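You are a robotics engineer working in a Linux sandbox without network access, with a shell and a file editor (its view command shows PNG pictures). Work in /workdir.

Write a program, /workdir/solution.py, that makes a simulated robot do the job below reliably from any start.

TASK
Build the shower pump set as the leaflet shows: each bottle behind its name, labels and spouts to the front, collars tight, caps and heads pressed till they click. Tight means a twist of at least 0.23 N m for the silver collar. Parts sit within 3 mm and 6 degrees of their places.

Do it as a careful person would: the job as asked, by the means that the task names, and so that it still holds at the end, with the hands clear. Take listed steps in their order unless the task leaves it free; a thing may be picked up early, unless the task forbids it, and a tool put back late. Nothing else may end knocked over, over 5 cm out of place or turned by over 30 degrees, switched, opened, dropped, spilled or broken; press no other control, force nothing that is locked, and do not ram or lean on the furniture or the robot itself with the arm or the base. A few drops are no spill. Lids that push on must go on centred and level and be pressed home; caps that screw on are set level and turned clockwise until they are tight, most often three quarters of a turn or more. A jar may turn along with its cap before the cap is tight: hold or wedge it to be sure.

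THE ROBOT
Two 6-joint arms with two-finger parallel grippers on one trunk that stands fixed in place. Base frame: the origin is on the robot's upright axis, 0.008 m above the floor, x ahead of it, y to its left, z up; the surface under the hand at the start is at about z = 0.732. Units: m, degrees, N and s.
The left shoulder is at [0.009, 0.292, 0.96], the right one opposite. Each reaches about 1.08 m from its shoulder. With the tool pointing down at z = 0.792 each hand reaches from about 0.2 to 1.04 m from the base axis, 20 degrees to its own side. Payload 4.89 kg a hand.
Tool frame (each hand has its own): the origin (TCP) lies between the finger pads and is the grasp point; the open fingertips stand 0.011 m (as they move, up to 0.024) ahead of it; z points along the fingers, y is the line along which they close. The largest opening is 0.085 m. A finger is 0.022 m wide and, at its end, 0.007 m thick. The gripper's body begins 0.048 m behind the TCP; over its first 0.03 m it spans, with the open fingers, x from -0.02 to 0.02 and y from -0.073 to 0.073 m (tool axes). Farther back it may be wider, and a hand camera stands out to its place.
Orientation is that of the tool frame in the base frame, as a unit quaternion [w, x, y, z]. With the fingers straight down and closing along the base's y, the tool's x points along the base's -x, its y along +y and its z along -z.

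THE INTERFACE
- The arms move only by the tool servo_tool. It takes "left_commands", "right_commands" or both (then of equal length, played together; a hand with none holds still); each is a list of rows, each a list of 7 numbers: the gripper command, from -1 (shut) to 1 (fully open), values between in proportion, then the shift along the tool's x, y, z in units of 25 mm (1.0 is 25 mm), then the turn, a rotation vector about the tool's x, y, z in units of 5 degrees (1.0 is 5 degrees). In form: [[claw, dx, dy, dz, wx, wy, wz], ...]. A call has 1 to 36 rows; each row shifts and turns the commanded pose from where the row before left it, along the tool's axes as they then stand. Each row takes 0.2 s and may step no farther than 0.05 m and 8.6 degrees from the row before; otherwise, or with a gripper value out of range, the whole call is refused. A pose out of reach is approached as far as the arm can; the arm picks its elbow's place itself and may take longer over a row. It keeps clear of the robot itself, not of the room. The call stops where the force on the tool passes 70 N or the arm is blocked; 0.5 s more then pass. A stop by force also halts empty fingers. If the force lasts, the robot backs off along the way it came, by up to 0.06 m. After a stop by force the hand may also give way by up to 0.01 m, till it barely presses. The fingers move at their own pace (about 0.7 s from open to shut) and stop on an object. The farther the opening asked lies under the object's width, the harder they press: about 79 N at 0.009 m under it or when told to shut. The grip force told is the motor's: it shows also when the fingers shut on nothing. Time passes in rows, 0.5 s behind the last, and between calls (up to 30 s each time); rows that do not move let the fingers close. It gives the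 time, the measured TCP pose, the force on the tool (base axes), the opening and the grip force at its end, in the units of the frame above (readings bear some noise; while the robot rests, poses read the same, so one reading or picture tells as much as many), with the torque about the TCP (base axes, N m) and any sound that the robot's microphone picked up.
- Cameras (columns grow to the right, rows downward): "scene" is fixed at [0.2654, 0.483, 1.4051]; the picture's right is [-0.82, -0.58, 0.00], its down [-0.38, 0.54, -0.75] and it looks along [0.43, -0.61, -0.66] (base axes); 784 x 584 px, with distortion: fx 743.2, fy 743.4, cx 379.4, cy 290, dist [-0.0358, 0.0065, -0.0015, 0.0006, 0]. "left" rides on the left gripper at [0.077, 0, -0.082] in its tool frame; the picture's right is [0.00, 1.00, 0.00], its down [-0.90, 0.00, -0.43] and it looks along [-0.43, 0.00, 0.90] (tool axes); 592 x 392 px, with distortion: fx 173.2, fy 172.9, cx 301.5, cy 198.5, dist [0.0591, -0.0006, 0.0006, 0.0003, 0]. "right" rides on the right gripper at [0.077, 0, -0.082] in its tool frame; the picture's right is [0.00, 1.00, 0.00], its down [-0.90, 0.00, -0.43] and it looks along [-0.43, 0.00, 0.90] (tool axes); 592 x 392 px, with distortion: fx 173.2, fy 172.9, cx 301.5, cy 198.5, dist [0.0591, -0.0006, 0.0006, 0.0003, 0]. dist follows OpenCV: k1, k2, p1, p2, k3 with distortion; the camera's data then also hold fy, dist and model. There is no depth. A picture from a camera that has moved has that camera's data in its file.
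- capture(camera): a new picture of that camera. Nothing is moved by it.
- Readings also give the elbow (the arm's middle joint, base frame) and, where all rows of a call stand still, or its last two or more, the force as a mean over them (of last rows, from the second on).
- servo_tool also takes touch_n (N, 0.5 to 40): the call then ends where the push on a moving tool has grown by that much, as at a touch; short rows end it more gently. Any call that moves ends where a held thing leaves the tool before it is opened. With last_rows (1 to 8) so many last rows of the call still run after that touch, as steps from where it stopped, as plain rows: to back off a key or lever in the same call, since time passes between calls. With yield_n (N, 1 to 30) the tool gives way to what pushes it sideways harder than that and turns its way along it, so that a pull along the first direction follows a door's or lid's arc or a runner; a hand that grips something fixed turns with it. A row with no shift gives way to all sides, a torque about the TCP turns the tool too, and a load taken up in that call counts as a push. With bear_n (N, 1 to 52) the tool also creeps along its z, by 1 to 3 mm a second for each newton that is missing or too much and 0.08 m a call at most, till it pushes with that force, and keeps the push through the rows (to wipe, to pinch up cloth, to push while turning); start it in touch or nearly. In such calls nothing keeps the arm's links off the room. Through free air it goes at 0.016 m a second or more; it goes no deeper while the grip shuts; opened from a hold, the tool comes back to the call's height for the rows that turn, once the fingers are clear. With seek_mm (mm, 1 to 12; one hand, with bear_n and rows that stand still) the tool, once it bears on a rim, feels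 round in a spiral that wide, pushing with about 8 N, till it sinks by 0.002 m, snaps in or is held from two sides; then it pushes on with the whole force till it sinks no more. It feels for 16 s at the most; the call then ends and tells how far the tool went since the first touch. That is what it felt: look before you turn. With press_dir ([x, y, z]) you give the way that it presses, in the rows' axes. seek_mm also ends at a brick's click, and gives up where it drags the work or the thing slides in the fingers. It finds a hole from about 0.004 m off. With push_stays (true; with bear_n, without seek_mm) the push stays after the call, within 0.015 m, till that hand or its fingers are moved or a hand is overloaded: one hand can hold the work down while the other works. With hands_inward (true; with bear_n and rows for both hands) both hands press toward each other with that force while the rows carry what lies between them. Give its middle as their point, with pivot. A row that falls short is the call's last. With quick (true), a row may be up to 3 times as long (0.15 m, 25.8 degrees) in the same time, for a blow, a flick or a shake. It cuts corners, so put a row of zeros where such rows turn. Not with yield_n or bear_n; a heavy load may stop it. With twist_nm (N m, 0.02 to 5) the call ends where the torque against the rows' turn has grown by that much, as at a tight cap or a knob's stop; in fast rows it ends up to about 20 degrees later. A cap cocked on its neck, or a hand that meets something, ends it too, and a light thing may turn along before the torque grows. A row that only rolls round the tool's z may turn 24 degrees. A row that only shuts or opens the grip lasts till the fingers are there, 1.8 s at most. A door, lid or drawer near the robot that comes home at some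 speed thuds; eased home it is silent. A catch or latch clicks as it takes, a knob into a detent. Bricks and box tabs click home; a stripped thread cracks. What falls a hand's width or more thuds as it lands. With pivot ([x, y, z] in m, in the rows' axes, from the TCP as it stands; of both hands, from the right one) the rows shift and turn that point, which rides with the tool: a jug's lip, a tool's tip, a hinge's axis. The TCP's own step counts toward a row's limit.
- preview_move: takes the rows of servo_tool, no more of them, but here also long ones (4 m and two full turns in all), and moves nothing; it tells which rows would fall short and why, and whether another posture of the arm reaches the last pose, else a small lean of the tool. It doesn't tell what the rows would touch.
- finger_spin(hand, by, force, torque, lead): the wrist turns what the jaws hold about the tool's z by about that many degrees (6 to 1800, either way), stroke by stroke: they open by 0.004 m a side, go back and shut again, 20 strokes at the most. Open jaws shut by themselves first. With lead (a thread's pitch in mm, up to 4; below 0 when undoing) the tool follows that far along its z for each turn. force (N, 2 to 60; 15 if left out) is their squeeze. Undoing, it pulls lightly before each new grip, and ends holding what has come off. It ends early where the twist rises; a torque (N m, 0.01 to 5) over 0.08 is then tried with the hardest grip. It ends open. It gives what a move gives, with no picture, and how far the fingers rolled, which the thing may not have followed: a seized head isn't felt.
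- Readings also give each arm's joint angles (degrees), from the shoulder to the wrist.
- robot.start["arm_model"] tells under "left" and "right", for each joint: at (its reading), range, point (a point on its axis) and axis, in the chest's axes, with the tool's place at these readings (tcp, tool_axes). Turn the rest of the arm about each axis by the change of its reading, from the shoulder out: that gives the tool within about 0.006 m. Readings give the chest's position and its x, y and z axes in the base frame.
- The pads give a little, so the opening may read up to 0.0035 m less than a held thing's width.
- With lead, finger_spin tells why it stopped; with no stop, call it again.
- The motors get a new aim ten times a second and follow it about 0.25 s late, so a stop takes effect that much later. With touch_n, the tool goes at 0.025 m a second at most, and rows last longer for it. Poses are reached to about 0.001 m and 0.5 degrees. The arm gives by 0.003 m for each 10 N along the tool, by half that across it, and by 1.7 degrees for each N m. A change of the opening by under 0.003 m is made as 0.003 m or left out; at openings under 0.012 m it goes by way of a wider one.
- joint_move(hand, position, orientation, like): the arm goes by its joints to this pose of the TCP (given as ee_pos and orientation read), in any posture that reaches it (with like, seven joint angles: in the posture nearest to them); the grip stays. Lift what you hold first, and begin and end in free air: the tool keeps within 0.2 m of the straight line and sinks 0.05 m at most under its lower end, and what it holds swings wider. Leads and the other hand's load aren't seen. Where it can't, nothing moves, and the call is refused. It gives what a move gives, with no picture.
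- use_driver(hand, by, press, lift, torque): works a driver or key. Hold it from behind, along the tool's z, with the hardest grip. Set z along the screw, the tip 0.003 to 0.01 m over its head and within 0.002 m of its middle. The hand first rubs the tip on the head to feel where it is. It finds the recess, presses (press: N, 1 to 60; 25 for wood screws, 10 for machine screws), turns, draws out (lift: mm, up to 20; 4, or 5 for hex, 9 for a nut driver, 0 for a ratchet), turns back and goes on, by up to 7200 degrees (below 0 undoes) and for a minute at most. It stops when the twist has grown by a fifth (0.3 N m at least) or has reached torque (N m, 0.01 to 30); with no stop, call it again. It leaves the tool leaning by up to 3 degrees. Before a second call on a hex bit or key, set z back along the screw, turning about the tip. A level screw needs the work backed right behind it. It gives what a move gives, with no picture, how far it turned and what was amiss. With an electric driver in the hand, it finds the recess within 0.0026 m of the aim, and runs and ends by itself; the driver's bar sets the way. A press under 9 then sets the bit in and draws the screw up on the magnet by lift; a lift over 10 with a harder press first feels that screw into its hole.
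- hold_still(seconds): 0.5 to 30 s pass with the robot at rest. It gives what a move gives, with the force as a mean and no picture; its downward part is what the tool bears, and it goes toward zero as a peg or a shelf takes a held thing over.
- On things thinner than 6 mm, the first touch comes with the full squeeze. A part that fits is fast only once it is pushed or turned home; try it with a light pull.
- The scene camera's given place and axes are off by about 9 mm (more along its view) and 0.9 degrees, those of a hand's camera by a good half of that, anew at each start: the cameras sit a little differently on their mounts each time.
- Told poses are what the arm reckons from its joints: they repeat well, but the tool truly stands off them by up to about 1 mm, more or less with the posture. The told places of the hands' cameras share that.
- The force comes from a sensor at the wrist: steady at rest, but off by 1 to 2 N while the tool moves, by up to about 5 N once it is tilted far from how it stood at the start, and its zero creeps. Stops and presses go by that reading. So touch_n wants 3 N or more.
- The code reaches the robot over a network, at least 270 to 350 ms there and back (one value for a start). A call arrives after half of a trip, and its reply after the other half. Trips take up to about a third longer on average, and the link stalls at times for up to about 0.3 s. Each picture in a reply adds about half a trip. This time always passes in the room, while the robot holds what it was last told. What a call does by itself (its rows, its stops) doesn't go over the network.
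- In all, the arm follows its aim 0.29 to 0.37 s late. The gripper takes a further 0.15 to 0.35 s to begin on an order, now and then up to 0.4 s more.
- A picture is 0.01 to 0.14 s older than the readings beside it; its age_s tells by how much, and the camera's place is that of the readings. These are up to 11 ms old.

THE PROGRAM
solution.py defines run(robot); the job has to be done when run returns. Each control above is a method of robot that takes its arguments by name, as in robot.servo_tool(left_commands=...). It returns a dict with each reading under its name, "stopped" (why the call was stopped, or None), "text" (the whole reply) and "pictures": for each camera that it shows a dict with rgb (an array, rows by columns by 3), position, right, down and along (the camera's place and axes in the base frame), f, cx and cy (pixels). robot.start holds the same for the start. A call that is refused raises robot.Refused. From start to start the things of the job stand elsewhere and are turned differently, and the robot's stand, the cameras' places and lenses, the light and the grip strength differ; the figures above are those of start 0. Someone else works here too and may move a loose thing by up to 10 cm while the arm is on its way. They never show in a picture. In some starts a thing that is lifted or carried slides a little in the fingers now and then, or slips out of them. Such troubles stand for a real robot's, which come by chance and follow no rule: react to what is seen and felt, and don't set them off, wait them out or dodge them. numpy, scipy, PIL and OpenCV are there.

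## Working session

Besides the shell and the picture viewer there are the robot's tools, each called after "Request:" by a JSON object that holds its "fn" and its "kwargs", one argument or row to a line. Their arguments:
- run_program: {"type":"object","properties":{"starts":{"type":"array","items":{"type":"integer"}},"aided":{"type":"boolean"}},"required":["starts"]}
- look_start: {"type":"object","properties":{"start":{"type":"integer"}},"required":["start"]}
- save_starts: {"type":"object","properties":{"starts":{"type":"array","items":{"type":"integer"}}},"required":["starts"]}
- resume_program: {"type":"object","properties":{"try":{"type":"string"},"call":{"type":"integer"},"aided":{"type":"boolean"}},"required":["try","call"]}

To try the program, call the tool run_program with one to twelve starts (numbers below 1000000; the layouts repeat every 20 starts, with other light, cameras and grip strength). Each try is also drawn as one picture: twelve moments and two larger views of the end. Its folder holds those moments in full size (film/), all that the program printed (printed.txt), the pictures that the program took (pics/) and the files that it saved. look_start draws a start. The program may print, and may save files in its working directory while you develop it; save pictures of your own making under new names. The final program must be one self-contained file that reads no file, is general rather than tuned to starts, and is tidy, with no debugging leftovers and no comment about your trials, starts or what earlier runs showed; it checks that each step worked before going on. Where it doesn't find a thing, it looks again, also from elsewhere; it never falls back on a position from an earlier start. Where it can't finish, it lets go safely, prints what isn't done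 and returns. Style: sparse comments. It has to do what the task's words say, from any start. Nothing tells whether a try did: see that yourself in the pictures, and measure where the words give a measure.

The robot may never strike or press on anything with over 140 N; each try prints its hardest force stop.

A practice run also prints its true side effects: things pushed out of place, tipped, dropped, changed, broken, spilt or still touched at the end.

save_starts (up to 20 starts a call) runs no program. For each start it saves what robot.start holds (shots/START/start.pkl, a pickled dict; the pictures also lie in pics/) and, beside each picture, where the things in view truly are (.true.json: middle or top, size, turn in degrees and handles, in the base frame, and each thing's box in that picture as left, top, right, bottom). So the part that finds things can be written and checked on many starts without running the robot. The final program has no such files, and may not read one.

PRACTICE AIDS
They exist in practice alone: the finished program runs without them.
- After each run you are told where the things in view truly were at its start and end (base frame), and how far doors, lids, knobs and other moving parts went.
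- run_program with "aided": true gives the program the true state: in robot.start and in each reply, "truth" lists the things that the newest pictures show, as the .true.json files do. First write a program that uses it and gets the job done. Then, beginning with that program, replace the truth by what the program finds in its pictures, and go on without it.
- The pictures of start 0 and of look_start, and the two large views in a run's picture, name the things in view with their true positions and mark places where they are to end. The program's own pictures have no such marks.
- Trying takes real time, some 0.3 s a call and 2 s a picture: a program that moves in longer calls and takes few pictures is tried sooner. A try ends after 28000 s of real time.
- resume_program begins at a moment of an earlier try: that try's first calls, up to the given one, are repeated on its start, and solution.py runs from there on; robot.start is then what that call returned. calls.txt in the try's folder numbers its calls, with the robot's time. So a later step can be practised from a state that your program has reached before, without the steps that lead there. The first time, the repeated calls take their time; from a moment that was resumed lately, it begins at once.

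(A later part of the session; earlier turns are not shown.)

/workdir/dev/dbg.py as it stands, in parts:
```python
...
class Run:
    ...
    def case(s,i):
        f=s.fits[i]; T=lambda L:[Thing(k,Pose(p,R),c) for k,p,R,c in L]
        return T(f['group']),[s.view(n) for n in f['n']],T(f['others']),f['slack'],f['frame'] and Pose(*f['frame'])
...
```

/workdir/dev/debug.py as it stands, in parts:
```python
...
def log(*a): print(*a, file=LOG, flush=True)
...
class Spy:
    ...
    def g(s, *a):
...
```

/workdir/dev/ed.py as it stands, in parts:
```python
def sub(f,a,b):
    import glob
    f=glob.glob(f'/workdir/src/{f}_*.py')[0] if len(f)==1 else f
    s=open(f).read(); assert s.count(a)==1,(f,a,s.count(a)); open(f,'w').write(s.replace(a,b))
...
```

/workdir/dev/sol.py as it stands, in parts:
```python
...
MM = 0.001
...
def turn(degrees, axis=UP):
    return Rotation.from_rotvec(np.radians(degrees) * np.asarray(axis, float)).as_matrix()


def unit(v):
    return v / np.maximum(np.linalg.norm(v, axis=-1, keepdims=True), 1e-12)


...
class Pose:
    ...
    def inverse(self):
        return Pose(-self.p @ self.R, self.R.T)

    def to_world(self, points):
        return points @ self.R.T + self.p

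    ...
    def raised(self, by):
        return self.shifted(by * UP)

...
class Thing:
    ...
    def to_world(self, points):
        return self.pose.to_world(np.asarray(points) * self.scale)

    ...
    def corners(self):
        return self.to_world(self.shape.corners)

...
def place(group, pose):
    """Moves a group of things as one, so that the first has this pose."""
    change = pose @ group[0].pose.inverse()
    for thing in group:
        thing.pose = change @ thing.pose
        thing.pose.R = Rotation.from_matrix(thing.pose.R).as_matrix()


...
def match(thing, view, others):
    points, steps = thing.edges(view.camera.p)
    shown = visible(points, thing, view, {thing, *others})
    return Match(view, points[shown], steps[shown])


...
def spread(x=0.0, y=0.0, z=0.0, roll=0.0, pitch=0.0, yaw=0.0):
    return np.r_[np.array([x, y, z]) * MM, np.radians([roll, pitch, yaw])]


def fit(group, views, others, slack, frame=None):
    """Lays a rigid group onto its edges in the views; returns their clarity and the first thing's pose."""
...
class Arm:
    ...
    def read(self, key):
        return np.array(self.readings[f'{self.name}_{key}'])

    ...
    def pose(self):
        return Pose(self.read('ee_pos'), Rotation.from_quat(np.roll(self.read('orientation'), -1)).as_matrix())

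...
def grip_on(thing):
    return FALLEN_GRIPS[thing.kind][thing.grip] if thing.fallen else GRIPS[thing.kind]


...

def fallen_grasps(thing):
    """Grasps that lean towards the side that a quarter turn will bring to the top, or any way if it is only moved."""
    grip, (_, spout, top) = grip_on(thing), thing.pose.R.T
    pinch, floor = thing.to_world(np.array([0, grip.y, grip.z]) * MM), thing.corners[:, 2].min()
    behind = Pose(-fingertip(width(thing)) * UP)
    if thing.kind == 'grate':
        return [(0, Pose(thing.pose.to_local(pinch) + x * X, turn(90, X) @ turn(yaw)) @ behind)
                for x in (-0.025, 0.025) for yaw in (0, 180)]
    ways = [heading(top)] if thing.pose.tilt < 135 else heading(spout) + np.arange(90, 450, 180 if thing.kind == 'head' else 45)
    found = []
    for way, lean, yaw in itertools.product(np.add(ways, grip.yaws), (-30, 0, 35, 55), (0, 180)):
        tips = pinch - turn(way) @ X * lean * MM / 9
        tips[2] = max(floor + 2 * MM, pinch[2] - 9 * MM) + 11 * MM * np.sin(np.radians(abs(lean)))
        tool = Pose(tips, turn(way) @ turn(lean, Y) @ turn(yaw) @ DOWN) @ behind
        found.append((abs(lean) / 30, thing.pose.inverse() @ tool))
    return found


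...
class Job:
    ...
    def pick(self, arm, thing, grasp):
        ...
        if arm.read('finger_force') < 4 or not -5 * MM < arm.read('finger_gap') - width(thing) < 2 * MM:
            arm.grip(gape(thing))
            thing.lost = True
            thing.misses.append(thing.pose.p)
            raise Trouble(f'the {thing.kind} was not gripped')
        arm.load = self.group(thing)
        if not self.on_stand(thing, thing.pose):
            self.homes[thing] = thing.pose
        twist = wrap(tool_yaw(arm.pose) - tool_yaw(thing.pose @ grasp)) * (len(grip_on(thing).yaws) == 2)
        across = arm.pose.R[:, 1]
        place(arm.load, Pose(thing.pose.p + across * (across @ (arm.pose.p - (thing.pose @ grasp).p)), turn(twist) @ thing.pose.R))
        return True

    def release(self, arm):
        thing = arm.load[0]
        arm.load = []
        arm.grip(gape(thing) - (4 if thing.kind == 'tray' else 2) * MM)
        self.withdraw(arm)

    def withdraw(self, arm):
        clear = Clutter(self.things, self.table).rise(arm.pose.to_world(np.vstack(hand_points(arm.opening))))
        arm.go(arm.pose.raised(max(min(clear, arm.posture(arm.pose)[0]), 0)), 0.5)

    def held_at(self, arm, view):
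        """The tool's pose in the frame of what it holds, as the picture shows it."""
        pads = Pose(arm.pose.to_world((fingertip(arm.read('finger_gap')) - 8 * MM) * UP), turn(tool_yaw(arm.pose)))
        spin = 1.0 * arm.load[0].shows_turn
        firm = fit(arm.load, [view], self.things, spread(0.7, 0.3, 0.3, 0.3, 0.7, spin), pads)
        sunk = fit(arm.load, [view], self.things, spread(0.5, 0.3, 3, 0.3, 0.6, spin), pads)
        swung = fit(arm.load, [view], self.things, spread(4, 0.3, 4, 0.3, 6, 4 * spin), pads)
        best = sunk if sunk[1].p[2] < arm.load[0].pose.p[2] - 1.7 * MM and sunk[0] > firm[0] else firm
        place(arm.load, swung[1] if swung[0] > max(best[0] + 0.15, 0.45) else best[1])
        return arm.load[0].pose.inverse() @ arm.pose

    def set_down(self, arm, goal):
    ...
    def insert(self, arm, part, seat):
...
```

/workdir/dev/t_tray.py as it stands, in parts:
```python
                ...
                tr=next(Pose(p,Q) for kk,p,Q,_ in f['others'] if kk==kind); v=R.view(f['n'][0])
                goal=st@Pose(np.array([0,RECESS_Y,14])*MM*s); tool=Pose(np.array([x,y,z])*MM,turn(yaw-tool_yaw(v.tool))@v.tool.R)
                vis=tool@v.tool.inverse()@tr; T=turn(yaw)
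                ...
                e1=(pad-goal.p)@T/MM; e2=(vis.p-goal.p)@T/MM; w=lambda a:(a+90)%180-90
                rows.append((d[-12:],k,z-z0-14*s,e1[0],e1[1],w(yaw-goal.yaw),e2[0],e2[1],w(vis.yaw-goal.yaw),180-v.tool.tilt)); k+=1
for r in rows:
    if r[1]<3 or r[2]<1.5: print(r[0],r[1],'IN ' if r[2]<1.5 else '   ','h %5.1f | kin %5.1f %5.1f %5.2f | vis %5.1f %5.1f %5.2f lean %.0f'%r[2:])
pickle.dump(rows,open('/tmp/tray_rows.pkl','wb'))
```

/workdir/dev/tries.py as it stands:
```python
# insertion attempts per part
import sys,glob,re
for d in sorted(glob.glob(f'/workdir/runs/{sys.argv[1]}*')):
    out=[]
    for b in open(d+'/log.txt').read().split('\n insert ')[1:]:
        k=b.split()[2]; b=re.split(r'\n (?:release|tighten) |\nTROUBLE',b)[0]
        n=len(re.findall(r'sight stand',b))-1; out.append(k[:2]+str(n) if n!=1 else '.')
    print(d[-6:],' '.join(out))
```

```bash
cd /workdir && sed -n 200,408p src/b_vision.py
```

```text
    slack = np.array([spread(5, 5, yaw=5)] * len(things) + [spread(0.05, 0.05, 0.05, 0.3, 0.3, 0.3)] * len(mounts))
    slack = np.r_[slack.ravel(), 0.03, 0.005]
    for search in (1, 0, 0):
        matches, rates = [], []
        for view, thing in itertools.product(views, things):
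            found = match(thing, view, things)
            own, camera = found.rates(thing.pose), -found.rates(view.camera)
            growth = (found.pull * (found.points - [*thing.pose.p[:2], table])).sum(1)
            rates.append(np.column_stack([own * (t is thing) for t in things] + [camera * (m is view.mount) for m in mounts]
                                         + [growth, found.pull[:, 2]]))
            matches.append(found)
        *twists, growth, rise = settle(matches, np.vstack(rates) * slack, 0 * slack, search) * slack
        twists = np.reshape(twists, (-1, 6))
        for thing, twist in zip(things, twists):
            thing.pose = thing.pose.nudged(twist).raised(rise + growth * (thing.pose.p[2] - table))
            thing.scale *= 1 + growth
        for mount, twist in zip(mounts, twists[len(things):]):
            mount += twist
        table += rise
    return table


class Overhead:
    """The edges of several views laid onto level planes over an area (x0, x1, y0, y1)."""
    STEP = 2 * MM

    def __init__(self, views, area):
        self.views, self.origin, self.levels = views, np.array(area[::2]), {}
        self.size = [fft.next_fast_len(int(np.ptp(span) / self.STEP)) for span in (area[:2], area[2:])]
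        self.xy = self.origin + np.dstack(np.indices(self.size)) * self.STEP

    def pictures(self, z):
        coarse = cv2.resize(np.dstack([self.xy, np.full(self.size, z)]), [n // 3 for n in self.size[::-1]])
        for view in self.views:
            sight = view.camera.p - coarse
            detail = sight[..., 2] ** 2 / np.linalg.norm(sight, axis=2) ** 4
            maps = cv2.resize(np.dstack([view.project(coarse), detail]).astype(np.float32), self.size[::-1])
            yield sample(view.rgb, maps[..., :2]).astype(np.float32), sample(view.open_area, maps[..., :2]) * maps[..., 2]

    def edges(self, z):
        """Edge strength, with twice the edge normal's angle as its phase."""
        total, weights = 0, 0.3
        for flat, weight in self.pictures(z):
            gx, gy = (cv2.Sobel(flat, -1, dy, 1 - dy, scale=1 / 8) for dy in (0, 1))
            edge = ((gx + 1j * gy) ** 2).sum(2)
            total, weights = total + weight * edge / (abs(edge) + 60), weights + weight
        return total / weights

    def spectrum(self, z):
        key = round(z / (2 * MM))
        if key not in self.levels:
            self.levels[key] = fft.fft2(ndimage.gaussian_filter(self.edges(key * 2 * MM), 0.7))
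        return self.levels[key]

    def search(self, thing, count):
        """The best places and turns for a thing that keeps its height and its lean."""
        points, steps = thing.edges(thing.pose.p + 100 * UP)
        flat = (points[:, :2] - thing.pose.p[:2]) @ [1, 1j] / self.STEP
        along = steps[:, :2] @ [1, 1j]
        share = abs(along) / abs(along).sum()
        level = np.round((points[:, 2].max() - points[:, 2]) / (8 * MM))
        groups = [level == k for k in set(level) if share[level == k].sum() > 0.12]
        period = SYMMETRY[thing.kind] if thing.pose.tilt % 180 < 1 else 360
        best, best_yaw = np.full(self.size, -1.0), np.zeros(self.size)
        for yaw in np.arange(0, period + 0.1, min(120 / abs(flat).max(), 8)):
            spin, total = np.exp(1j * np.radians(yaw)), 0
            for group in groups:
                template, spots = np.zeros(self.size, np.complex64), np.round(flat[group] * spin)
                np.add.at(template, (spots.real.astype(int), spots.imag.astype(int)),
                          -share[group] * np.exp(2j * np.angle(along[group] * spin)))
                total = total + self.spectrum(points[group, 2].mean()) * fft.fft2(template).conj()
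            score = fft.ifft2(total).real
            best_yaw[score > best] = yaw
            best = np.maximum(best, score)
        peaks = best == ndimage.maximum_filter(best, 9)
        return [(score, Pose([*xy, thing.pose.p[2]], turn(yaw) @ thing.pose.R)) for score, xy, yaw in
                ranked(zip(best[peaks], self.xy[peaks], best_yaw[peaks]))[:count]]


def sightings(group, overhead, others, count, possible=lambda thing: True):
    """Likely poses of a group that keeps its height and lean, best first, each with its clarity."""
    group, found = [copy.copy(thing) for thing in group], []
    top = [thing for thing in group if thing is group[0] or SYMMETRY[thing.kind] == 180][-1]
    offsets = [Pose(R=turn(yaw)) @ top.pose.inverse() @ group[0].pose for yaw in ([0] if top is group[0] else [0, 180])]
    for (score, pose), offset in itertools.product(overhead.search(top, 400), offsets):
        place(group, pose @ offset)
        if len(found) < count * len(offsets) and possible(group[0]) and not any(group[0].overlaps(other) for other in others):
            shown, pose = fit(group, overhead.views, others, spread(2, 2, yaw=3), Pose(pose.p))
            found.append((shown + score, shown, pose))
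    return [entry[1:] for entry in ranked(found)]


def unexplained(view, things, covers):
    """A copy of a view in which the edges of these things are blocked."""
    view, area = copy.copy(view), view.open_area.copy()
    for thing in things:
        points, steps = thing.edges(view.camera.p)
        ends = (points[:, None] + steps[:, None] * [[-0.5], [0.5]])[visible(points, thing, view, things + covers)]
        cv2.polylines(area, (view.project(ends) * 16).astype(np.int32), False, 0, 2, shift=4)
    view.open_area = area
    return view


def evidence(group, views, others, doubt):
    """The clarity, averaged over directions, of edges that nothing else accounts for; the rest count as missing by `doubt`."""
    def moment(matches, key):
        ways, amounts = unit(np.vstack([m.pull[:, :2] for m in matches])), np.concatenate([getattr(m, key) for m in matches])
        return ways.T * amounts @ ways

    near = [other for other in others if np.linalg.norm(other.middle - group[0].middle) < 0.3]
    own = [match(thing, view, near + group) for view in (unexplained(v, near, group) for v in views) for thing in group]
    whole = [match(thing, view, group) for view in views for thing in group]
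    expected = (1 - doubt) * moment(own, 'weight') + doubt * moment(whole, 'weight') + np.eye(2)
    return np.trace(np.linalg.solve(expected, moment(own, 'hits'))) / 2


def landings(group, views, others, levels, area, perches):
    """Where a group may have come to lie, in any of its ways, best first, each with its evidence."""
    group, overhead = [copy.copy(thing) for thing in group], Overhead(views, area)
    thing, clutter, found = group[0], Clutter(others, levels[0]), []

    def possible(twin):
        return clutter.depths(cloud([twin]))[0] > -6 * MM and alike(colour_of(twin, views, others), twin.colour)

    def weighed(pose, doubt):
        place(group, pose)
        return evidence(group, views, others, doubt) * alike(colour_of(thing, views, others), thing.colour), pose, doubt

    def loosened(score, pose, doubt):
        place(group, pose)
        for _ in range(3):
            place(group, fit(group, views, others, spread(2, 2, 3, 4, 4, 2), Pose(thing.middle))[1])
        return ranked([(score, pose), (weighed(thing.pose, doubt)[0] - 0.08, thing.pose)])[0]

    for z, R in itertools.product(levels, [turn(0)] * (thing.kind != 'pump') + RESTS.get(thing.kind, [])):
        place(group, thing.resting(thing.pose.p, R, z))
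        found += [weighed(pose, 0.4) for _, pose in sightings(group, overhead, others, 4 if z == levels[0] else 2, possible)]
    perched = []
    for pose in perches:
        place(group, pose)
        perched.append(weighed(fit(group, views, others, spread(1, 1, yaw=4 * thing.shows_turn))[1], 0.05))
    return ranked(loosened(*entry) for entry in ranked(found)[:6] + ranked(perched)[:3])


def straight_edge(views, area, z, scales):
    """The longest clear edge in an area, as a pose that faces the robot and a scale."""
    overhead = Overhead(views, area)
    (_, pose), scale = max(((overhead.search(Thing('edge', Pose(z * UP), scale), 1)[0], scale) for scale in scales),
                           key=lambda entry: entry[0][0] * entry[1] ** 0.6)
    return Pose(pose.p, turn(pose.yaw % 180 - 180)), scale


def hue(colour):
    return colour - colour.mean()


def warmth(colour):
    return colour[0] - colour[2]


def alike(colour, known):
    return colour is not None and -0.45 < (colour - known).mean() < 0.6 and (
        np.linalg.norm(hue(colour - known)) < 0.13 + 0.3 * np.linalg.norm(hue(known)))


def colours_at(points, view):
    return np.log(sample(view.rgb, view.project(points)[None])[0] + 5.0)


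def colour_of(thing, views, others):
    """A thing's log colour, or None if no view shows it."""
    points, seen = thing.to_world(thing.shape.core), []
    for view in views:
        seen.extend(colours_at(points, view)[visible(points, thing, view, set(others) - {thing})])
    return np.median(seen, axis=0) if seen else None


def hues(thing, patch, view, others):
    """The hue of a patch on a thing, in a list that is empty if the view doesn't show it."""
    inner = patch.mean(0) + (patch - patch.mean(0)) * 0.7
    points = thing.to_world(MM * np.linspace(np.linspace(*inner[:2], 7), np.linspace(*inner[:1:-1], 7), 5).reshape(-1, 3))
    outward = thing.pose.R @ unit(np.cross(patch[1] - patch[0], patch[2] - patch[1]))
    if unit(view.camera.p - points.mean(0)) @ outward < 0.25:
        return []
    shown = visible(points, thing, view, others)
    return [hue(np.median(colours_at(points, view)[shown], axis=0))] if shown.mean() > 0.4 else []


def note_patches(things, view):
    """Keeps how warm the hue of each name on the stand is, and how pale each side of a bottle."""
    for thing in things:
        if thing.kind == 'stand':
            for slot, tag in enumerate(NAME_TAGS):
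                thing.patches[slot] += map(warmth, hues(thing, tag, view, things))
        if thing.kind == 'bottle' and not thing.lost:
            for yaw in QUARTERS:
                for label, body in zip(*(hues(thing, patch @ turn(yaw), view, things) for patch in (LABEL, ABOVE_LABEL))):
                    if alike(body, hue(thing.colour)):
                        thing.patches[yaw].append(1 - label @ body / (body @ body))


def forget_label(thing):
    if thing.kind == 'bottle':
        thing.patches = collections.defaultdict(list)


def label_turn(bottle):
    """The turn that brings the label to the front: the palest side, or one not yet seen if none is pale."""
    return max(QUARTERS, key=lambda yaw: np.median(bottle.patches[yaw] or 0.4))
```

```bash
cd /workdir/dev && sed -i 's/np.array(\[0,RECESS_Y,14\])/np.array([0,SEATS[kind].y,SEATS[kind].rest])/; s/z-z0-14\*s/z-z0-SEATS[kind].rest*s/' t_tray.py && OMP_NUM_THREADS=1 python t_tray.py plate | awk '{print}' | cut -c5- | head -70; cat t_held.py; python ../dev/tries.py 027 2>/dev/null | head -0; cd ..; python dev/tries.py 026; python dev/tries.py 027
```

```text
_start44 0 IN  h   0.1 | kin  -1.1  -0.2 -0.40 | vis  -0.9  -0.2 -0.06 lean 0
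_start45 0 IN  h  -0.5 | kin   0.8   0.6 -0.22 | vis  -0.0   0.6  0.05 lean 1
_start46 0 IN  h   0.1 | kin  -0.1   0.4 -0.18 | vis   0.6   0.4 -0.15 lean 1
_start52 0 IN  h   0.2 | kin  -1.5   0.2  0.16 | vis  -0.3   0.2  0.01 lean 0
_start53 0 IN  h   0.1 | kin  -0.9   0.1  0.26 | vis  -0.4   0.3  0.42 lean 0
_start54 0 IN  h   0.0 | kin   0.7   0.3 -0.23 | vis   1.0   0.5 -0.08 lean 1
_start55 0 IN  h   0.2 | kin  -0.6   0.2  0.11 | vis   0.3  -0.2  0.06 lean 1
_start56 0 IN  h  -0.1 | kin  -0.3   0.0 -0.50 | vis  -0.3   0.1 -0.18 lean 0
start103 0 IN  h   0.7 | kin  -0.1   0.8 -0.11 | vis   0.5   0.3  0.07 lean 0
start105 0 IN  h  -0.0 | kin  -1.0  -0.6 -0.41 | vis  -0.4  -0.4 -0.27 lean 0
start106 0 IN  h -118.1 | kin   0.1  -0.2 -0.02 | vis  -0.0  -0.1 -0.01 lean 0
start107 0 IN  h   0.5 | kin  -1.1   0.9 -0.03 | vis  -0.0   0.6 -0.08 lean 1
start108 0 IN  h   0.3 | kin  -1.1   0.4 -0.03 | vis  -0.4   0.4  0.04 lean 0
start109 0     h   4.2 | kin  -0.9   0.4 -0.07 | vis  -0.1   0.1 -0.05 lean 1
start110 0 IN  h   0.2 | kin  -1.5   0.1 -0.27 | vis  -0.2   0.0 -0.24 lean 0
start111 0 IN  h   0.0 | kin  -0.9  -0.0  0.11 | vis  -0.1  -0.3  0.11 lean 0
start112 0 IN  h   0.2 | kin   0.8   0.3 -0.11 | vis   0.1   0.0 -0.01 lean 0
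start113 0     h   4.7 | kin   0.8   1.0  0.21 | vis  -0.2   0.6  0.15 lean 0
start115 0 IN  h   0.0 | kin  -0.2   0.5 -0.13 | vis  -0.2   0.5 -0.10 lean 0
start116 0 IN  h  -0.0 | kin   0.5   0.2 -0.34 | vis   0.2  -0.1 -0.13 lean 0
start119 0     h   3.7 | kin  -1.2  -0.1  0.00 | vis   0.1  -0.3  0.02 lean 1
start120 0 IN  h  -0.1 | kin  -0.2  -0.2  0.48 | vis   0.2   0.0  0.25 lean 1
start121 0 IN  h   0.6 | kin   0.4  -0.5  0.20 | vis   0.2  -0.7  0.28 lean 10
start122 0 IN  h -144.3 | kin  -0.1  -0.3  0.11 | vis  -0.3  -0.5  0.05 lean 0
start123 0 IN  h   0.4 | kin  -0.4   0.3 -0.42 | vis  -0.1   0.2 -0.35 lean 0
start124 0 IN  h   0.1 | kin  -0.0  -0.7 -0.11 | vis  -0.1  -0.3 -0.01 lean 0
start125 0 IN  h  -0.2 | kin  -0.7  -0.0 -0.22 | vis  -0.7  -0.1 -0.21 lean 0
start126 0 IN  h   0.2 | kin  -0.3  -0.3 -0.26 | vis  -0.2  -0.3 -0.22 lean 1
start127 0 IN  h   0.1 | kin  -1.0  -0.3  0.19 | vis   0.2  -0.2  0.07 lean 0
start128 0 IN  h   0.2 | kin  -0.0  -0.2 -0.24 | vis  -0.5  -0.2 -0.25 lean 0
start129 0     h   4.2 | kin  -0.5   0.2 -0.06 | vis  -0.2   0.3 -0.03 lean 1
start131 0 IN  h   0.0 | kin  -0.6  -0.0  0.30 | vis  -0.3  -0.2  0.03 lean 0
start132 0 IN  h   0.4 | kin   0.3  -0.2  0.18 | vis   0.4  -0.3  0.24 lean 0
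start133 0 IN  h   0.2 | kin   0.7  -0.3  0.29 | vis  -0.2  -0.6  0.20 lean 0
start134 0 IN  h   0.2 | kin   1.1   0.3 -0.09 | vis   0.1   0.1 -0.18 lean 0
start135 0 IN  h  -0.1 | kin   0.5   0.5  0.22 | vis   0.3   0.3  0.17 lean 0
from dbg import *
import os
def one(name):
    R=Run(name); out=[]; last=None
    for i,f in enumerate(R.fits):
        if f['who']=='track' and f['group'][0][0]!='stand': last=f['group'][0][0]; li=i
        if f['who']=='held_at' and last==f['group'][0][0]:
            last=None; g,V,o,sl,fr=R.case(i); p0=g[0].pose; r=[]
            if p0.tilt>5: continue
            for up in (0,.005):
                g[0].pose=p0.raised(up-.002); s,p=fit(g,V,o,spread(.4,.3,3,.3,.5,1*g[0].shows_turn),fr.raised(up-.002))
                ch=p@p0.inverse(); r+=[s,*((ch.to_world(fr.p)-fr.p)@fr.R*1e3),Rotation.from_matrix(ch.R).as_rotvec(degrees=True)@fr.R[:,1]]
            g,V,o,_,_=R.case(li); q=g[0].pose=Pose(*R.fits[li]['pose']); fr=q@p0.inverse()@fr
            s,p=fit(g,V,o,spread(.4,.3,3,.3,.5,1*g[0].shows_turn),fr); r.append(((p@q.inverse()).to_world(fr.p)-fr.p)[2]*1e3)
            out.append((name,i,g[0].kind,r))
    return out
if __name__=='__main__':
    import multiprocessing as mp; cv2.setNumThreads(1)
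    A=sum(mp.Pool(2).map(one,sorted(os.path.basename(d) for d in glob.glob('runs/019_*')+glob.glob('runs/022_*')),1),[])
    np.set_printoptions(precision=2,suppress=True,linewidth=200); slip=lambda a:a[3][3]<-2 or a[3][3]-a[3][10]<-2
    for k in SEATS:
        r=np.array([a[3] for a in A if a[2]==k and not slip(a)])
        print(k,len(r),'mean',r.mean(0)[:5],'sd',r.std(0)[:5],'z range',r[:,3].min().round(1),r[:,3].max().round(1),'| slid',r[:,8].min().round(1),r[:,8].max().round(1),'| diff',(r[:,3]-r[:,10]).mean().round(1),(r[:,3]-r[:,10]).std().round(2))
    print(' '.join(f'{a[0][1:3]}_{a[0][-2:]}{a[2][:3]}{a[1]}:{a[3][1]:.1f},{a[3][3]:.1f},{a[3][10]:.1f}' for a in A if slip(a)))
art112 . . . bo4 . . . . . . . . . . . . .
art113 . gr2 . . . . . . . . . . . . . . .
art114 . . . . bo3 . . . . . . . . . . . .
art115 . . bo2 . . . . . . . . . . . . . .
art116 . . . . . . . . . . . . . . . . .
art117 . . . . . . . . . . . . . . . . .
art118 tr2 gr2
art119 . gr3 . . . . . . . . . . . . . . .
art120 tr2 . . . bo4 . . . . pu-1 . . . . . . . .
art121 . . . . . . . . . . . . . . . . .
art122 tr-1 . . . bo2 . pl-1 . . ca-1 . . . . . . . . . .
art123 tr-1 tr-1 tr2 . bo4 . . . . . . . . . . . . . . he12 he0
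art124 . . . . . . . . . . . pu-1 . . . . . he-1 . he-1 he-1 . he-1
art125 . . . . . . . . . . . . . . he0 . . .
art126 . . . . . . . . . . . . . . he-1 . . . . .
art127 tr12 . . . . . . . . pu0 . . . co-1 . co-1 co-1 . . .
art128 tr2 . . . . . . ca-1 . . . . . . . . he-1 . he-1 .
art129 tr12 . . . . . . . . . . . . . . . . .
art130 . gr2 bo-1 bo-1 bo-1
art131 . . . . . . . . . . . . . . . .
art132 tr4 . . . . . . . . . . . co-1 . co-1 co-1 . . he-1
art133 . . . . . . . . . . . . . . . he-1 he-1 . he-1 .
art134 . tr5 . tr3 . . . . . . . . . . . . . . . . .
art135 tr4 gr-1 . bo-1 . bo-1 . bo-1 bo-1 bo-1 . . . . pu-1 . pu-1 . pu-1 pu0 . co-1 . . . . . he-1 .
```

```bash
cd /workdir/dev && sed -i 's/,180-v.tool.tilt)); k+=1/,180-v.tool.tilt,np.sign(T[:,1]@goal.R[:,1]),1 if v.hand=="left" else -1)); k+=1/; s/lean %.0f/lean %.0f sign %d hand %d/' t_tray.py && OMP_NUM_THREADS=1 python t_tray.py tray >/dev/null; python - <<'E'
import pickle,numpy as np
from scipy.optimize import minimize
from scipy.stats import norm
rows=[r for r in pickle.load(open('/tmp/tray_rows.pkl','rb')) if -1<r[2]<6]
A=np.array([r[2:] for r in rows]); IN=A[:,0]<1.5; print(len(A),IN.sum())
import collections
cnt=collections.Counter(r[0] for r in rows); W=np.array([cnt[r[0]]**-.5 for r in rows])
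def nll(p,mx,my,ma):
    cy,cx,bt,bs,bx,s=p
    x=A[:,1]*(1-mx)+A[:,4]*mx; y=A[:,2]*(1-my)+A[:,5]*my; a=A[:,3]*(1-ma)+A[:,6]*ma
    P=norm.cdf((cy-abs(y-bt-bs*A[:,8])-1.6*abs(a))/s)*norm.cdf((cx-abs(x-bx))/s)*.98+.01
    return -(W*np.log(np.where(IN,P,1-P))).sum()
for m in ((0,0,0),(1,1,1),(1,0,0),(0,1,0),(0,0,1),(.5,.5,.5),(.5,.5,0),(1,1,0),(.5,0,.5),(0,.5,.5)):
    r=min((minimize(nll,[1.5,2,b,0,bx,.7],args=m,method='Nelder-Mead') for b in (0,.5) for bx in (0,.7)),key=lambda r:r.fun); print(m,round(r.fun,1),r.x.round(2))
print(collections.Counter(map(tuple,A[:,8:10])))
E
cd ..; python - <<'E'
import glob,re,json,numpy as np
print(open('runs/027_start127/printed.txt').read()[:300]); import os; print(os.listdir('runs/027_start127'))
E
```

```text
84 38
(0, 0, 0) 23.2 [ 1.7   1.17  0.15 -0.32  0.04  0.53]
(1, 1, 1) 26.2 [ 0.98  1.04  0.   -0.03 -0.07  0.45]
(1, 0, 0) 24.3 [ 1.62  1.    0.14 -0.3  -0.16  0.53]
(0, 1, 0) 23.2 [ 1.33  1.19  0.14  0.11 -0.04  0.45]
(0, 0, 1) 24.5 [ 1.51  1.17  0.11 -0.37  0.2   0.52]
(0.5, 0.5, 0.5) 23.0 [ 1.03  1.05  0.1  -0.06 -0.    0.39]
(0.5, 0.5, 0) 23.0 [ 1.39  0.9   0.06  0.01 -0.05  0.43]
(1, 1, 0) 24.6 [ 1.33  1.08  0.14  0.12 -0.16  0.51]
(0.5, 0, 0.5) 24.3 [ 1.43  0.86  0.06 -0.23  0.03  0.46]
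(0, 0.5, 0.5) 22.5 [ 1.05  1.27  0.11 -0.08  0.02  0.37]
Counter({(np.float64(-1.0), np.float64(-1.0)): 41, (np.float64(-1.0), np.float64(1.0)): 35, (np.float64(1.0), np.float64(1.0)): 4, (np.float64(1.0), np.float64(-1.0)): 4})
@94 ('tray', 0) Trying again: the tray does not go into its seat.
@274 ('pump', 0) Trying again: the part slipped out.
@348 ('collar', 0) Trying again: the part slipped out.
@409 ('collar', 1) Trying again: the collar has moved.
@463 ('collar', 2) Trying again: the part slipped out.
@483 ('collar', 
['log.txt', 'film', 'calls.txt', 'solution.py', 'printed.txt', 'pics', 'dbg.pkl', 'film.png']
```

```bash
cd /workdir/dev && cat > t_held2.py <<'E'
from dbg import *
import os
def balanced(g,V,o,pose):
    t=copy.copy(g[0]); t.pose=pose
    ms=[match(t,V[0],o+[t])]
    def moment(key):
        ways,amounts=unit(np.vstack([m.pull[:,:2] for m in ms])),np.concatenate([getattr(m,key) for m in ms]); return ways.T*amounts@ways
    return np.trace(np.linalg.solve(moment('weight')+np.eye(2),moment('hits')))/2
def one(name):
    try: R=Run(name)
    except Exception: return []
    out=[]; last=None
    for i,f in enumerate(R.fits):
        if f['who']=='track' and f['group'][0][0]!='stand': last=f['group'][0][0]
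        if f['who']=='held_at' and last==f['group'][0][0]:
            last=None; g,V,o,sl,fr=R.case(i); p0=g[0].pose
            if p0.tilt>5 or g[0].kind not in('tray','plate','grate'): continue
            spin=g[0].kind=='grate'; res=[]
            for up,pitch in ((0,0),(.0045,0),(0,3),(0,-3)):
                g[0].pose=(fr@Pose(R=turn(pitch,Y))@fr.inverse()@p0).raised(up); r=[]
                for sl in (spread(.7,.3,.3,yaw=spin),spread(.5,.3,3,yaw=spin),spread(.5,.3,.3,0,3,spin),spread(4,.3,4,.3,6,4*spin)):
                    s,p=fit(g,V,o,sl,fr); ch=p@p0.inverse()
                    r.append([s,balanced(g,V,o,p),*((ch.to_world(fr.p)-fr.p)@fr.R*1e3),Rotation.from_matrix(ch.R).as_rotvec(degrees=True)@fr.R[:,1]])
                res.append(r)
            out.append((name,i,g[0].kind,np.array(res)))
    return out
if __name__=='__main__':
    import multiprocessing as mp; cv2.setNumThreads(1)
    A=sum(mp.Pool(2).map(one,sorted(os.path.basename(d) for d in glob.glob('/workdir/runs/02[2567]_*')),1),[])
    pickle.dump(A,open('/tmp/held2.pkl','wb'))
E
OMP_NUM_THREADS=1 python t_held2.py; python - <<'E'
import pickle,numpy as np
A=pickle.load(open('/tmp/held2.pkl','rb')); np.set_printoptions(precision=2,suppress=True,linewidth=200)
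for k in ('tray','grate','plate'):
    B=[a for a in A if a[2]==k]; slid=[a for a in B if a[3][0,1,4]<-2]
    print(k,len(B),'slid:',[(a[0][-3:],a[3][0,:,0].round(2).tolist(),a[3][0,1,4].round(1)) for a in slid])
    M=np.array([a[3] for a in B if a[3][0,1,4]>=-2])
    for j,n in enumerate(('none','sunk','+3','-3')):
        right=(0,1,2,2)[j]
        print(' ',n,'clarity',M[:,j,:,0].mean(0),'bal',M[:,j,:,1].mean(0),'| right hyp err sd',M[:,j,right,2:].std(0),'mean',M[:,j,right,2:].mean(0),'| pitched-firm',np.percentile(M[:,j,2,0]-M[:,j,0,0],[0,10,50,90,100]),'sunk-firm',np.percentile(M[:,j,1,0]-M[:,j,0,0],[0,50,100]), 'sunk-pit',np.percentile(M[:,j,1,0]-M[:,j,2,0],[0,50,100]))
E
```

```text
tray 54 slid: [('t44', [0.66, 0.75, 0.74, 0.77], np.float64(-3.8)), ('t49', [0.39, 0.53, 0.52, 0.53], np.float64(-4.0)), ('t49', [0.61, 0.72, 0.59, 0.73], np.float64(-4.7)), ('t50', [0.69, 0.71, 0.6, 0.7], np.float64(-5.8)), ('t55', [0.66, 0.69, 0.65, 0.7], np.float64(-2.3)), ('109', [0.7, 0.75, 0.62, 0.78], np.float64(-3.0)), ('129', [0.4, 0.53, 0.55, 0.53], np.float64(-5.0)), ('134', [0.57, 0.63, 0.63, 0.66], np.float64(-4.6))]
  none clarity [0.69 0.69 0.69 0.69] bal [0.68 0.68 0.69 0.69] | right hyp err sd [0.33 0.41 0.4  0.  ] mean [ 0.08  0.05  0.01 -0.  ] | pitched-firm [-0.03 -0.    0.    0.02  0.06] sunk-firm [-0.03  0.    0.01] sunk-pit [-0.05 -0.    0.04]
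  sunk clarity [0.57 0.69 0.61 0.69] bal [0.56 0.68 0.63 0.69] | right hyp err sd [0.33 0.41 0.62 0.  ] mean [ 0.08  0.05  0.04 -0.  ] | pitched-firm [-0.15 -0.08  0.04  0.13  0.22] sunk-firm [-0.06  0.11  0.25] sunk-pit [-0.06  0.08  0.27]
  +3 clarity [0.5  0.53 0.69 0.69] bal [0.46 0.5  0.69 0.69] | right hyp err sd [0.37 0.41 0.49 0.8 ] mean [ 0.07  0.05 -0.08  0.08] | pitched-firm [0.01 0.12 0.19 0.27 0.33] sunk-firm [-0.09  0.03  0.12] sunk-pit [-0.27 -0.16  0.  ]
  -3 clarity [0.54 0.61 0.69 0.68] bal [0.55 0.63 0.69 0.69] | right hyp err sd [0.34 0.41 0.4  0.6 ] mean [ 0.03  0.05  0.02 -0.11] | pitched-firm [-0.01  0.05  0.14  0.22  0.29] sunk-firm [-0.    0.06  0.23] sunk-pit [-0.2  -0.07  0.06]
grate 47 slid: [('127', [0.37, 0.79, 0.38, 0.79], np.float64(-6.8))]
  none clarity [0.76 0.76 0.76 0.77] bal [0.77 0.76 0.76 0.77] | right hyp err sd [0.52 0.28 0.55 0.  ] mean [-0.46  0.02  0.21 -0.  ] | pitched-firm [-0.1  -0.    0.    0.    0.01] sunk-firm [-0.1  0.   0. ] sunk-pit [-0.07 -0.    0.02]
  sunk clarity [0.63 0.75 0.61 0.76] bal [0.64 0.76 0.61 0.77] | right hyp err sd [0.43 0.28 0.6  0.  ] mean [-0.39  0.01  0.22 -0.  ] | pitched-firm [-0.25 -0.12  0.    0.06  0.09] sunk-firm [0.   0.12 0.38] sunk-pit [-0.    0.14  0.29]
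  +3 clarity [0.71 0.71 0.76 0.77] bal [0.72 0.72 0.77 0.77] | right hyp err sd [0.43 0.28 0.54 0.77] mean [-0.5   0.02  0.19 -0.24] | pitched-firm [0.01 0.02 0.05 0.08 0.11] sunk-firm [-0.05 -0.    0.  ] sunk-pit [-0.1  -0.05 -0.  ]
  -3 clarity [0.72 0.72 0.76 0.77] bal [0.72 0.72 0.76 0.77] | right hyp err sd [0.42 0.28 0.55 1.09] mean [-0.5   0.01  0.19 -0.63] | pitched-firm [-0.01  0.01  0.04  0.06  0.1 ] sunk-firm [-0.09 -0.    0.  ] sunk-pit [-0.13 -0.04 -0.  ]
plate 40 slid: [('109', [0.84, 0.88, 0.53, 0.88], np.float64(-4.3)), ('113', [0.74, 0.79, 0.63, 0.79], np.float64(-4.8)), ('119', [0.81, 0.85, 0.81, 0.86], np.float64(-3.9)), ('129', [0.8, 0.85, 0.6, 0.87], np.float64(-4.7))]
  none clarity [0.81 0.81 0.82 0.82] bal [0.8  0.8  0.81 0.81] | right hyp err sd [0.34 0.21 0.31 0.  ] mean [ 0.1  -0.09 -0.26  0.  ] | pitched-firm [-0.   -0.    0.    0.02  0.03] sunk-firm [-0.    0.    0.01] sunk-pit [-0.03 -0.    0.  ]
  sunk clarity [0.73 0.81 0.56 0.81] bal [0.73 0.8  0.54 0.81] | right hyp err sd [0.33 0.21 0.35 0.  ] mean [ 0.11 -0.08 -0.29  0.  ] | pitched-firm [-0.36 -0.3  -0.18  0.    0.02] sunk-firm [0.03 0.07 0.22] sunk-pit [0.04 0.26 0.39]
  +3 clarity [0.45 0.47 0.82 0.82] bal [0.43 0.44 0.81 0.81] | right hyp err sd [0.32 0.21 0.3  0.12] mean [ 0.15 -0.08 -0.26  0.16] | pitched-firm [0.27 0.29 0.36 0.45 0.49] sunk-firm [-0.01  0.02  0.11] sunk-pit [-0.46 -0.36 -0.21]
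  -3 clarity [0.43 0.47 0.82 0.82] bal [0.42 0.45 0.81 0.81] | right hyp err sd [0.33 0.21 0.31 0.12] mean [ 0.15 -0.08 -0.26  0.15] | pitched-firm [0.27 0.32 0.4  0.46 0.48] sunk-firm [-0.01  0.03  0.12] sunk-pit [-0.48 -0.35 -0.23]
```

```bash
cd /workdir && cat dev/ed.py && python - <<'E'
import sys; sys.path.insert(0,'dev')
from ed import *
sub('e','''        spin = 1.0 * arm.load[0].shows_turn
        firm = fit(arm.load, [view], self.things, spread(0.7, 0.3, 0.3, 0.3, 0.7, spin), pads)
        sunk = fit(arm.load, [view], self.things, spread(0.5, 0.3, 3, 0.3, 0.6, spin), pads)
        swung = fit(arm.load, [view], self.things, spread(4, 0.3, 4, 0.3, 6, 4 * spin), pads)
        best = sunk if sunk[1].p[2] < arm.load[0].pose.p[2] - 1.7 * MM and sunk[0] > firm[0] else firm
        place(arm.load, swung[1] if swung[0] > max(best[0] + 0.15, 0.45) else best[1])
        return arm.load[0].pose.inverse() @ arm.pose
''','''        thing = arm.load[0]
        spin, tip = thing.shows_turn and not squared(thing), thing.fallen or np.ptp(thing.shape.corners[:, 0]) < 0.1
        firm = fit(arm.load, [view], self.things, spread(0.7, 0.3, 0.3, 0.3 * tip, 0.7 * tip, spin), pads)
        sunk = fit(arm.load, [view], self.things, spread(0.5, 0.3, 3, 0.3 * tip, 0.6 * tip, spin), pads)
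        swung = fit(arm.load, [view], self.things, spread(4, 0.3, 4, 0.3, 6, 4 * spin), pads)
        best = sunk if sunk[1].p[2] < thing.pose.p[2] - 1.7 * MM and sunk[0] > firm[0] else firm
        place(arm.load, swung[1] if swung[0] > max(best[0] + 0.15, 0.45) else best[1])
        return thing.pose.inverse() @ arm.pose
''')
sub('e',"* (len(grip_on(thing).yaws) == 2)","* squared(thing)")
sub('d','''def fallen_grasps(thing):''','''def squared(thing):
    """Whether the jaws turn it in line with themselves as they shut."""
    return len(grip_on(thing).yaws) == 2


def fallen_grasps(thing):''')
E
grep -n "DROP\|TROUBLE\|LOCATE\|== install" runs/027_start124/log.txt | tail -32 | cut -c1-190; grep -n "DROP\|TROUBLE\|LOCATE\|== install" runs/027_start131/log.txt | tail -22 | cut -c1-190;  grep -n "DROP\|TROUBLE\|LOCATE\|== install" runs/027_start132/log.txt | tail -14 | cut -c1-190
```

```text
def sub(f,a,b):
    import glob
    f=glob.glob(f'/workdir/src/{f}_*.py')[0] if len(f)==1 else f
    s=open(f).read(); assert s.count(a)==1,(f,a,s.count(a)); open(f,'w').write(s.replace(a,b))
def method(f,name,new,indent='    '):
    import glob,re
    f=glob.glob(f'/workdir/src/{f}_*.py')[0]; s=open(f).read()
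    m=re.search(rf'^{indent}def {name}\(.*\n(?:(?:{indent}    .*)?\n)*?(?=\n*(?:{indent}\S|\S|\Z))',s,re.M); assert m,name
    open(f,'w').write(s[:m.start()]+new.lstrip('\n')+s[m.end():])
743:DROP head 524.9 -95.3 941.5 rel -44.2 38.9 193.7
744:TROUBLE ('head', 0) the part slipped out
752:  LOCATE head 0.48 at [ 671. -253.  746.] best 0.27 None views [434, 436, 438, 440, 442, 444]
756:  LOCATE head 0.33 at [ 671. -290.  757.] best 0.27 None views [434, 436, 438, 446, 448, 450]
760:  LOCATE head 0.31 at [ 538. -114.  888.] best 0.55 tilt 90 at [ 544. -122.  879.] views [434, 436, 438, 452, 454, 456]
762:== install @456 head 0
798:  LOCATE head 0.52 at [667. -46. 747.] best 0.52 tilt 90 at [667. -46. 747.] views [472, 474, 476, 479, 481, 483]
862:== install @502 head 1
872:DROP head 543.7 -157.6 942.4 rel 14.4 54.9 194.5
873:TROUBLE ('head', 1) the part slipped out
881:  LOCATE head 0.71 at [ 754. -133.  747.] best 0.63 tilt 90 at [ 755. -133.  747.] views [511, 513, 515, 517, 519, 521]
883:== install @521 head 1
913:  LOCATE head 0.69 at [567. 131. 747.] best 0.72 tilt 90 at [567. 131. 747.] views [538, 540, 542, 545, 547, 549]
941:  LOCATE head 0.56 at [559. 131. 756.] best 0.54 tilt 0 at [559. 131. 735.] views [564, 566, 568, 571, 573, 575]
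951:DROP head 547.2 47.6 864.0 rel -178.4 63.7 121.7
952:TROUBLE ('head', 1) the part slipped out
962:  LOCATE head 0.51 at [ 448. -133.  785.] best 0.27 None views [584, 586, 588, 592, 594, 596]
966:  LOCATE head 0.50 at [448. -72. 879.] best 0.33 tilt 3 at [560.   7. 737.] views [584, 586, 588, 598, 600, 602]
970:  LOCATE head 0.46 at [661. -44. 757.] best 0.33 tilt 3 at [560.   7. 737.] views [584, 586, 588, 604, 606, 608]
974:  LOCATE head 0.45 at [548.   6. 747.] best 0.52 tilt 180 at [559.   7. 756.] views [584, 586, 588, 610, 612, 614]
976:== install @614 head 1
1010:  LOCATE head 0.77 at [579. 151. 747.] best 0.77 tilt 90 at [579. 151. 747.] views [632, 634, 636, 639, 641, 643]
1038:  LOCATE head 0.80 at [577. 156. 735.] best 0.81 tilt 0 at [577. 156. 735.] views [658, 660, 662, 665, 667, 669]
1098:== install @689 head 2
1113:TROUBLE ('head', 2) stopped in row 1 (right hand): the held thing left the tool; the commanded pose is now the measured one
1115:== install @697 head 2
1131:TROUBLE ('head', 2) the head was not gripped
1141:  LOCATE head 0.54 at [663. -36. 747.] best 0.56 tilt 90 at [663. -37. 747.] views [708, 710, 712, 715, 717, 719]
1143:== install @719 head 2
1187:  LOCATE head 0.79 at [697.  99. 735.] best 0.80 tilt 0 at [697.  99. 735.] views [741, 743, 745, 748, 750, 752]
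1197:DROP head 521.8 -208.0 940.4 rel 61.6 33.1 193.1
1198:TROUBLE ('head', 2) the part slipped out
431:== install @237 pump 1
469:== install @255 pump 2
506:== install @272 collar 0
572:== install @322 collar 1
634:== install @368 collar 2
695:== install @413 head 0
753:== install @431 head 1
777:DROP head 698.9 30.6 919.9 rel -0.7 32.9 174.0
778:TROUBLE ('head', 1) the part slipped out
788:  LOCATE head 0.41 at [ 640. -172.  756.] best 0.27 None views [445, 447, 449, 453, 455, 457]
806:  LOCATE head 0.43 at [ 640. -172.  756.] best 0.27 None views [479, 481, 483, 487, 489, 491]
824:  LOCATE head 0.43 at [ 640. -172.  756.] best 0.27 None views [513, 515, 517, 521, 523, 525]
842:  LOCATE head 0.44 at [ 640. -171.  756.] best 0.27 None views [547, 549, 551, 555, 557, 559]
854:  LOCATE head 0.29 at [696.  28. 918.] best 0.27 tilt 90 at [672. -31. 778.] views [581, 583, 585]
856:== install @585 head 1
858:TROUBLE ('head', 1) the head cannot be reached
860:== install @585 head 1
862:TROUBLE ('head', 1) the head cannot be reached
864:== install @585 head 1
866:TROUBLE ('head', 1) the head cannot be reached
868:== install @585 head 1
870:TROUBLE ('head', 1) the head cannot be reached
1363:DROP head 513.5 -189.9 934.7 rel -31.2 -6.1 206.3
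1364:TROUBLE ('head', 1) the part slipped out
1372:  LOCATE head 0.28 at [ 571. -168.  757.] best 0.29 tilt 0 at [ 572. -167.  757.] views [1040, 1042, 1044, 1046, 1048, 1050]
1381:== install @1069 head 1
1390:TROUBLE ('head', 1) the hand met something on its way to the head
1399:  LOCATE head 0.32 at [ 552. -100.  782.] best 0.23 tilt 180 at [ 572. -166.  777.] views [1078, 1080, 1082, 1084, 1086, 1088]
1408:== install @1107 head 1
1410:TROUBLE ('head', 1) the head cannot be reached
1412:== install @1107 head 1
1414:TROUBLE ('head', 1) the head cannot be reached
1416:== install @1107 head 1
1418:TROUBLE ('head', 1) the head cannot be reached
1420:== install @1107 head 1
1422:TROUBLE ('head', 1) the head cannot be reached
```

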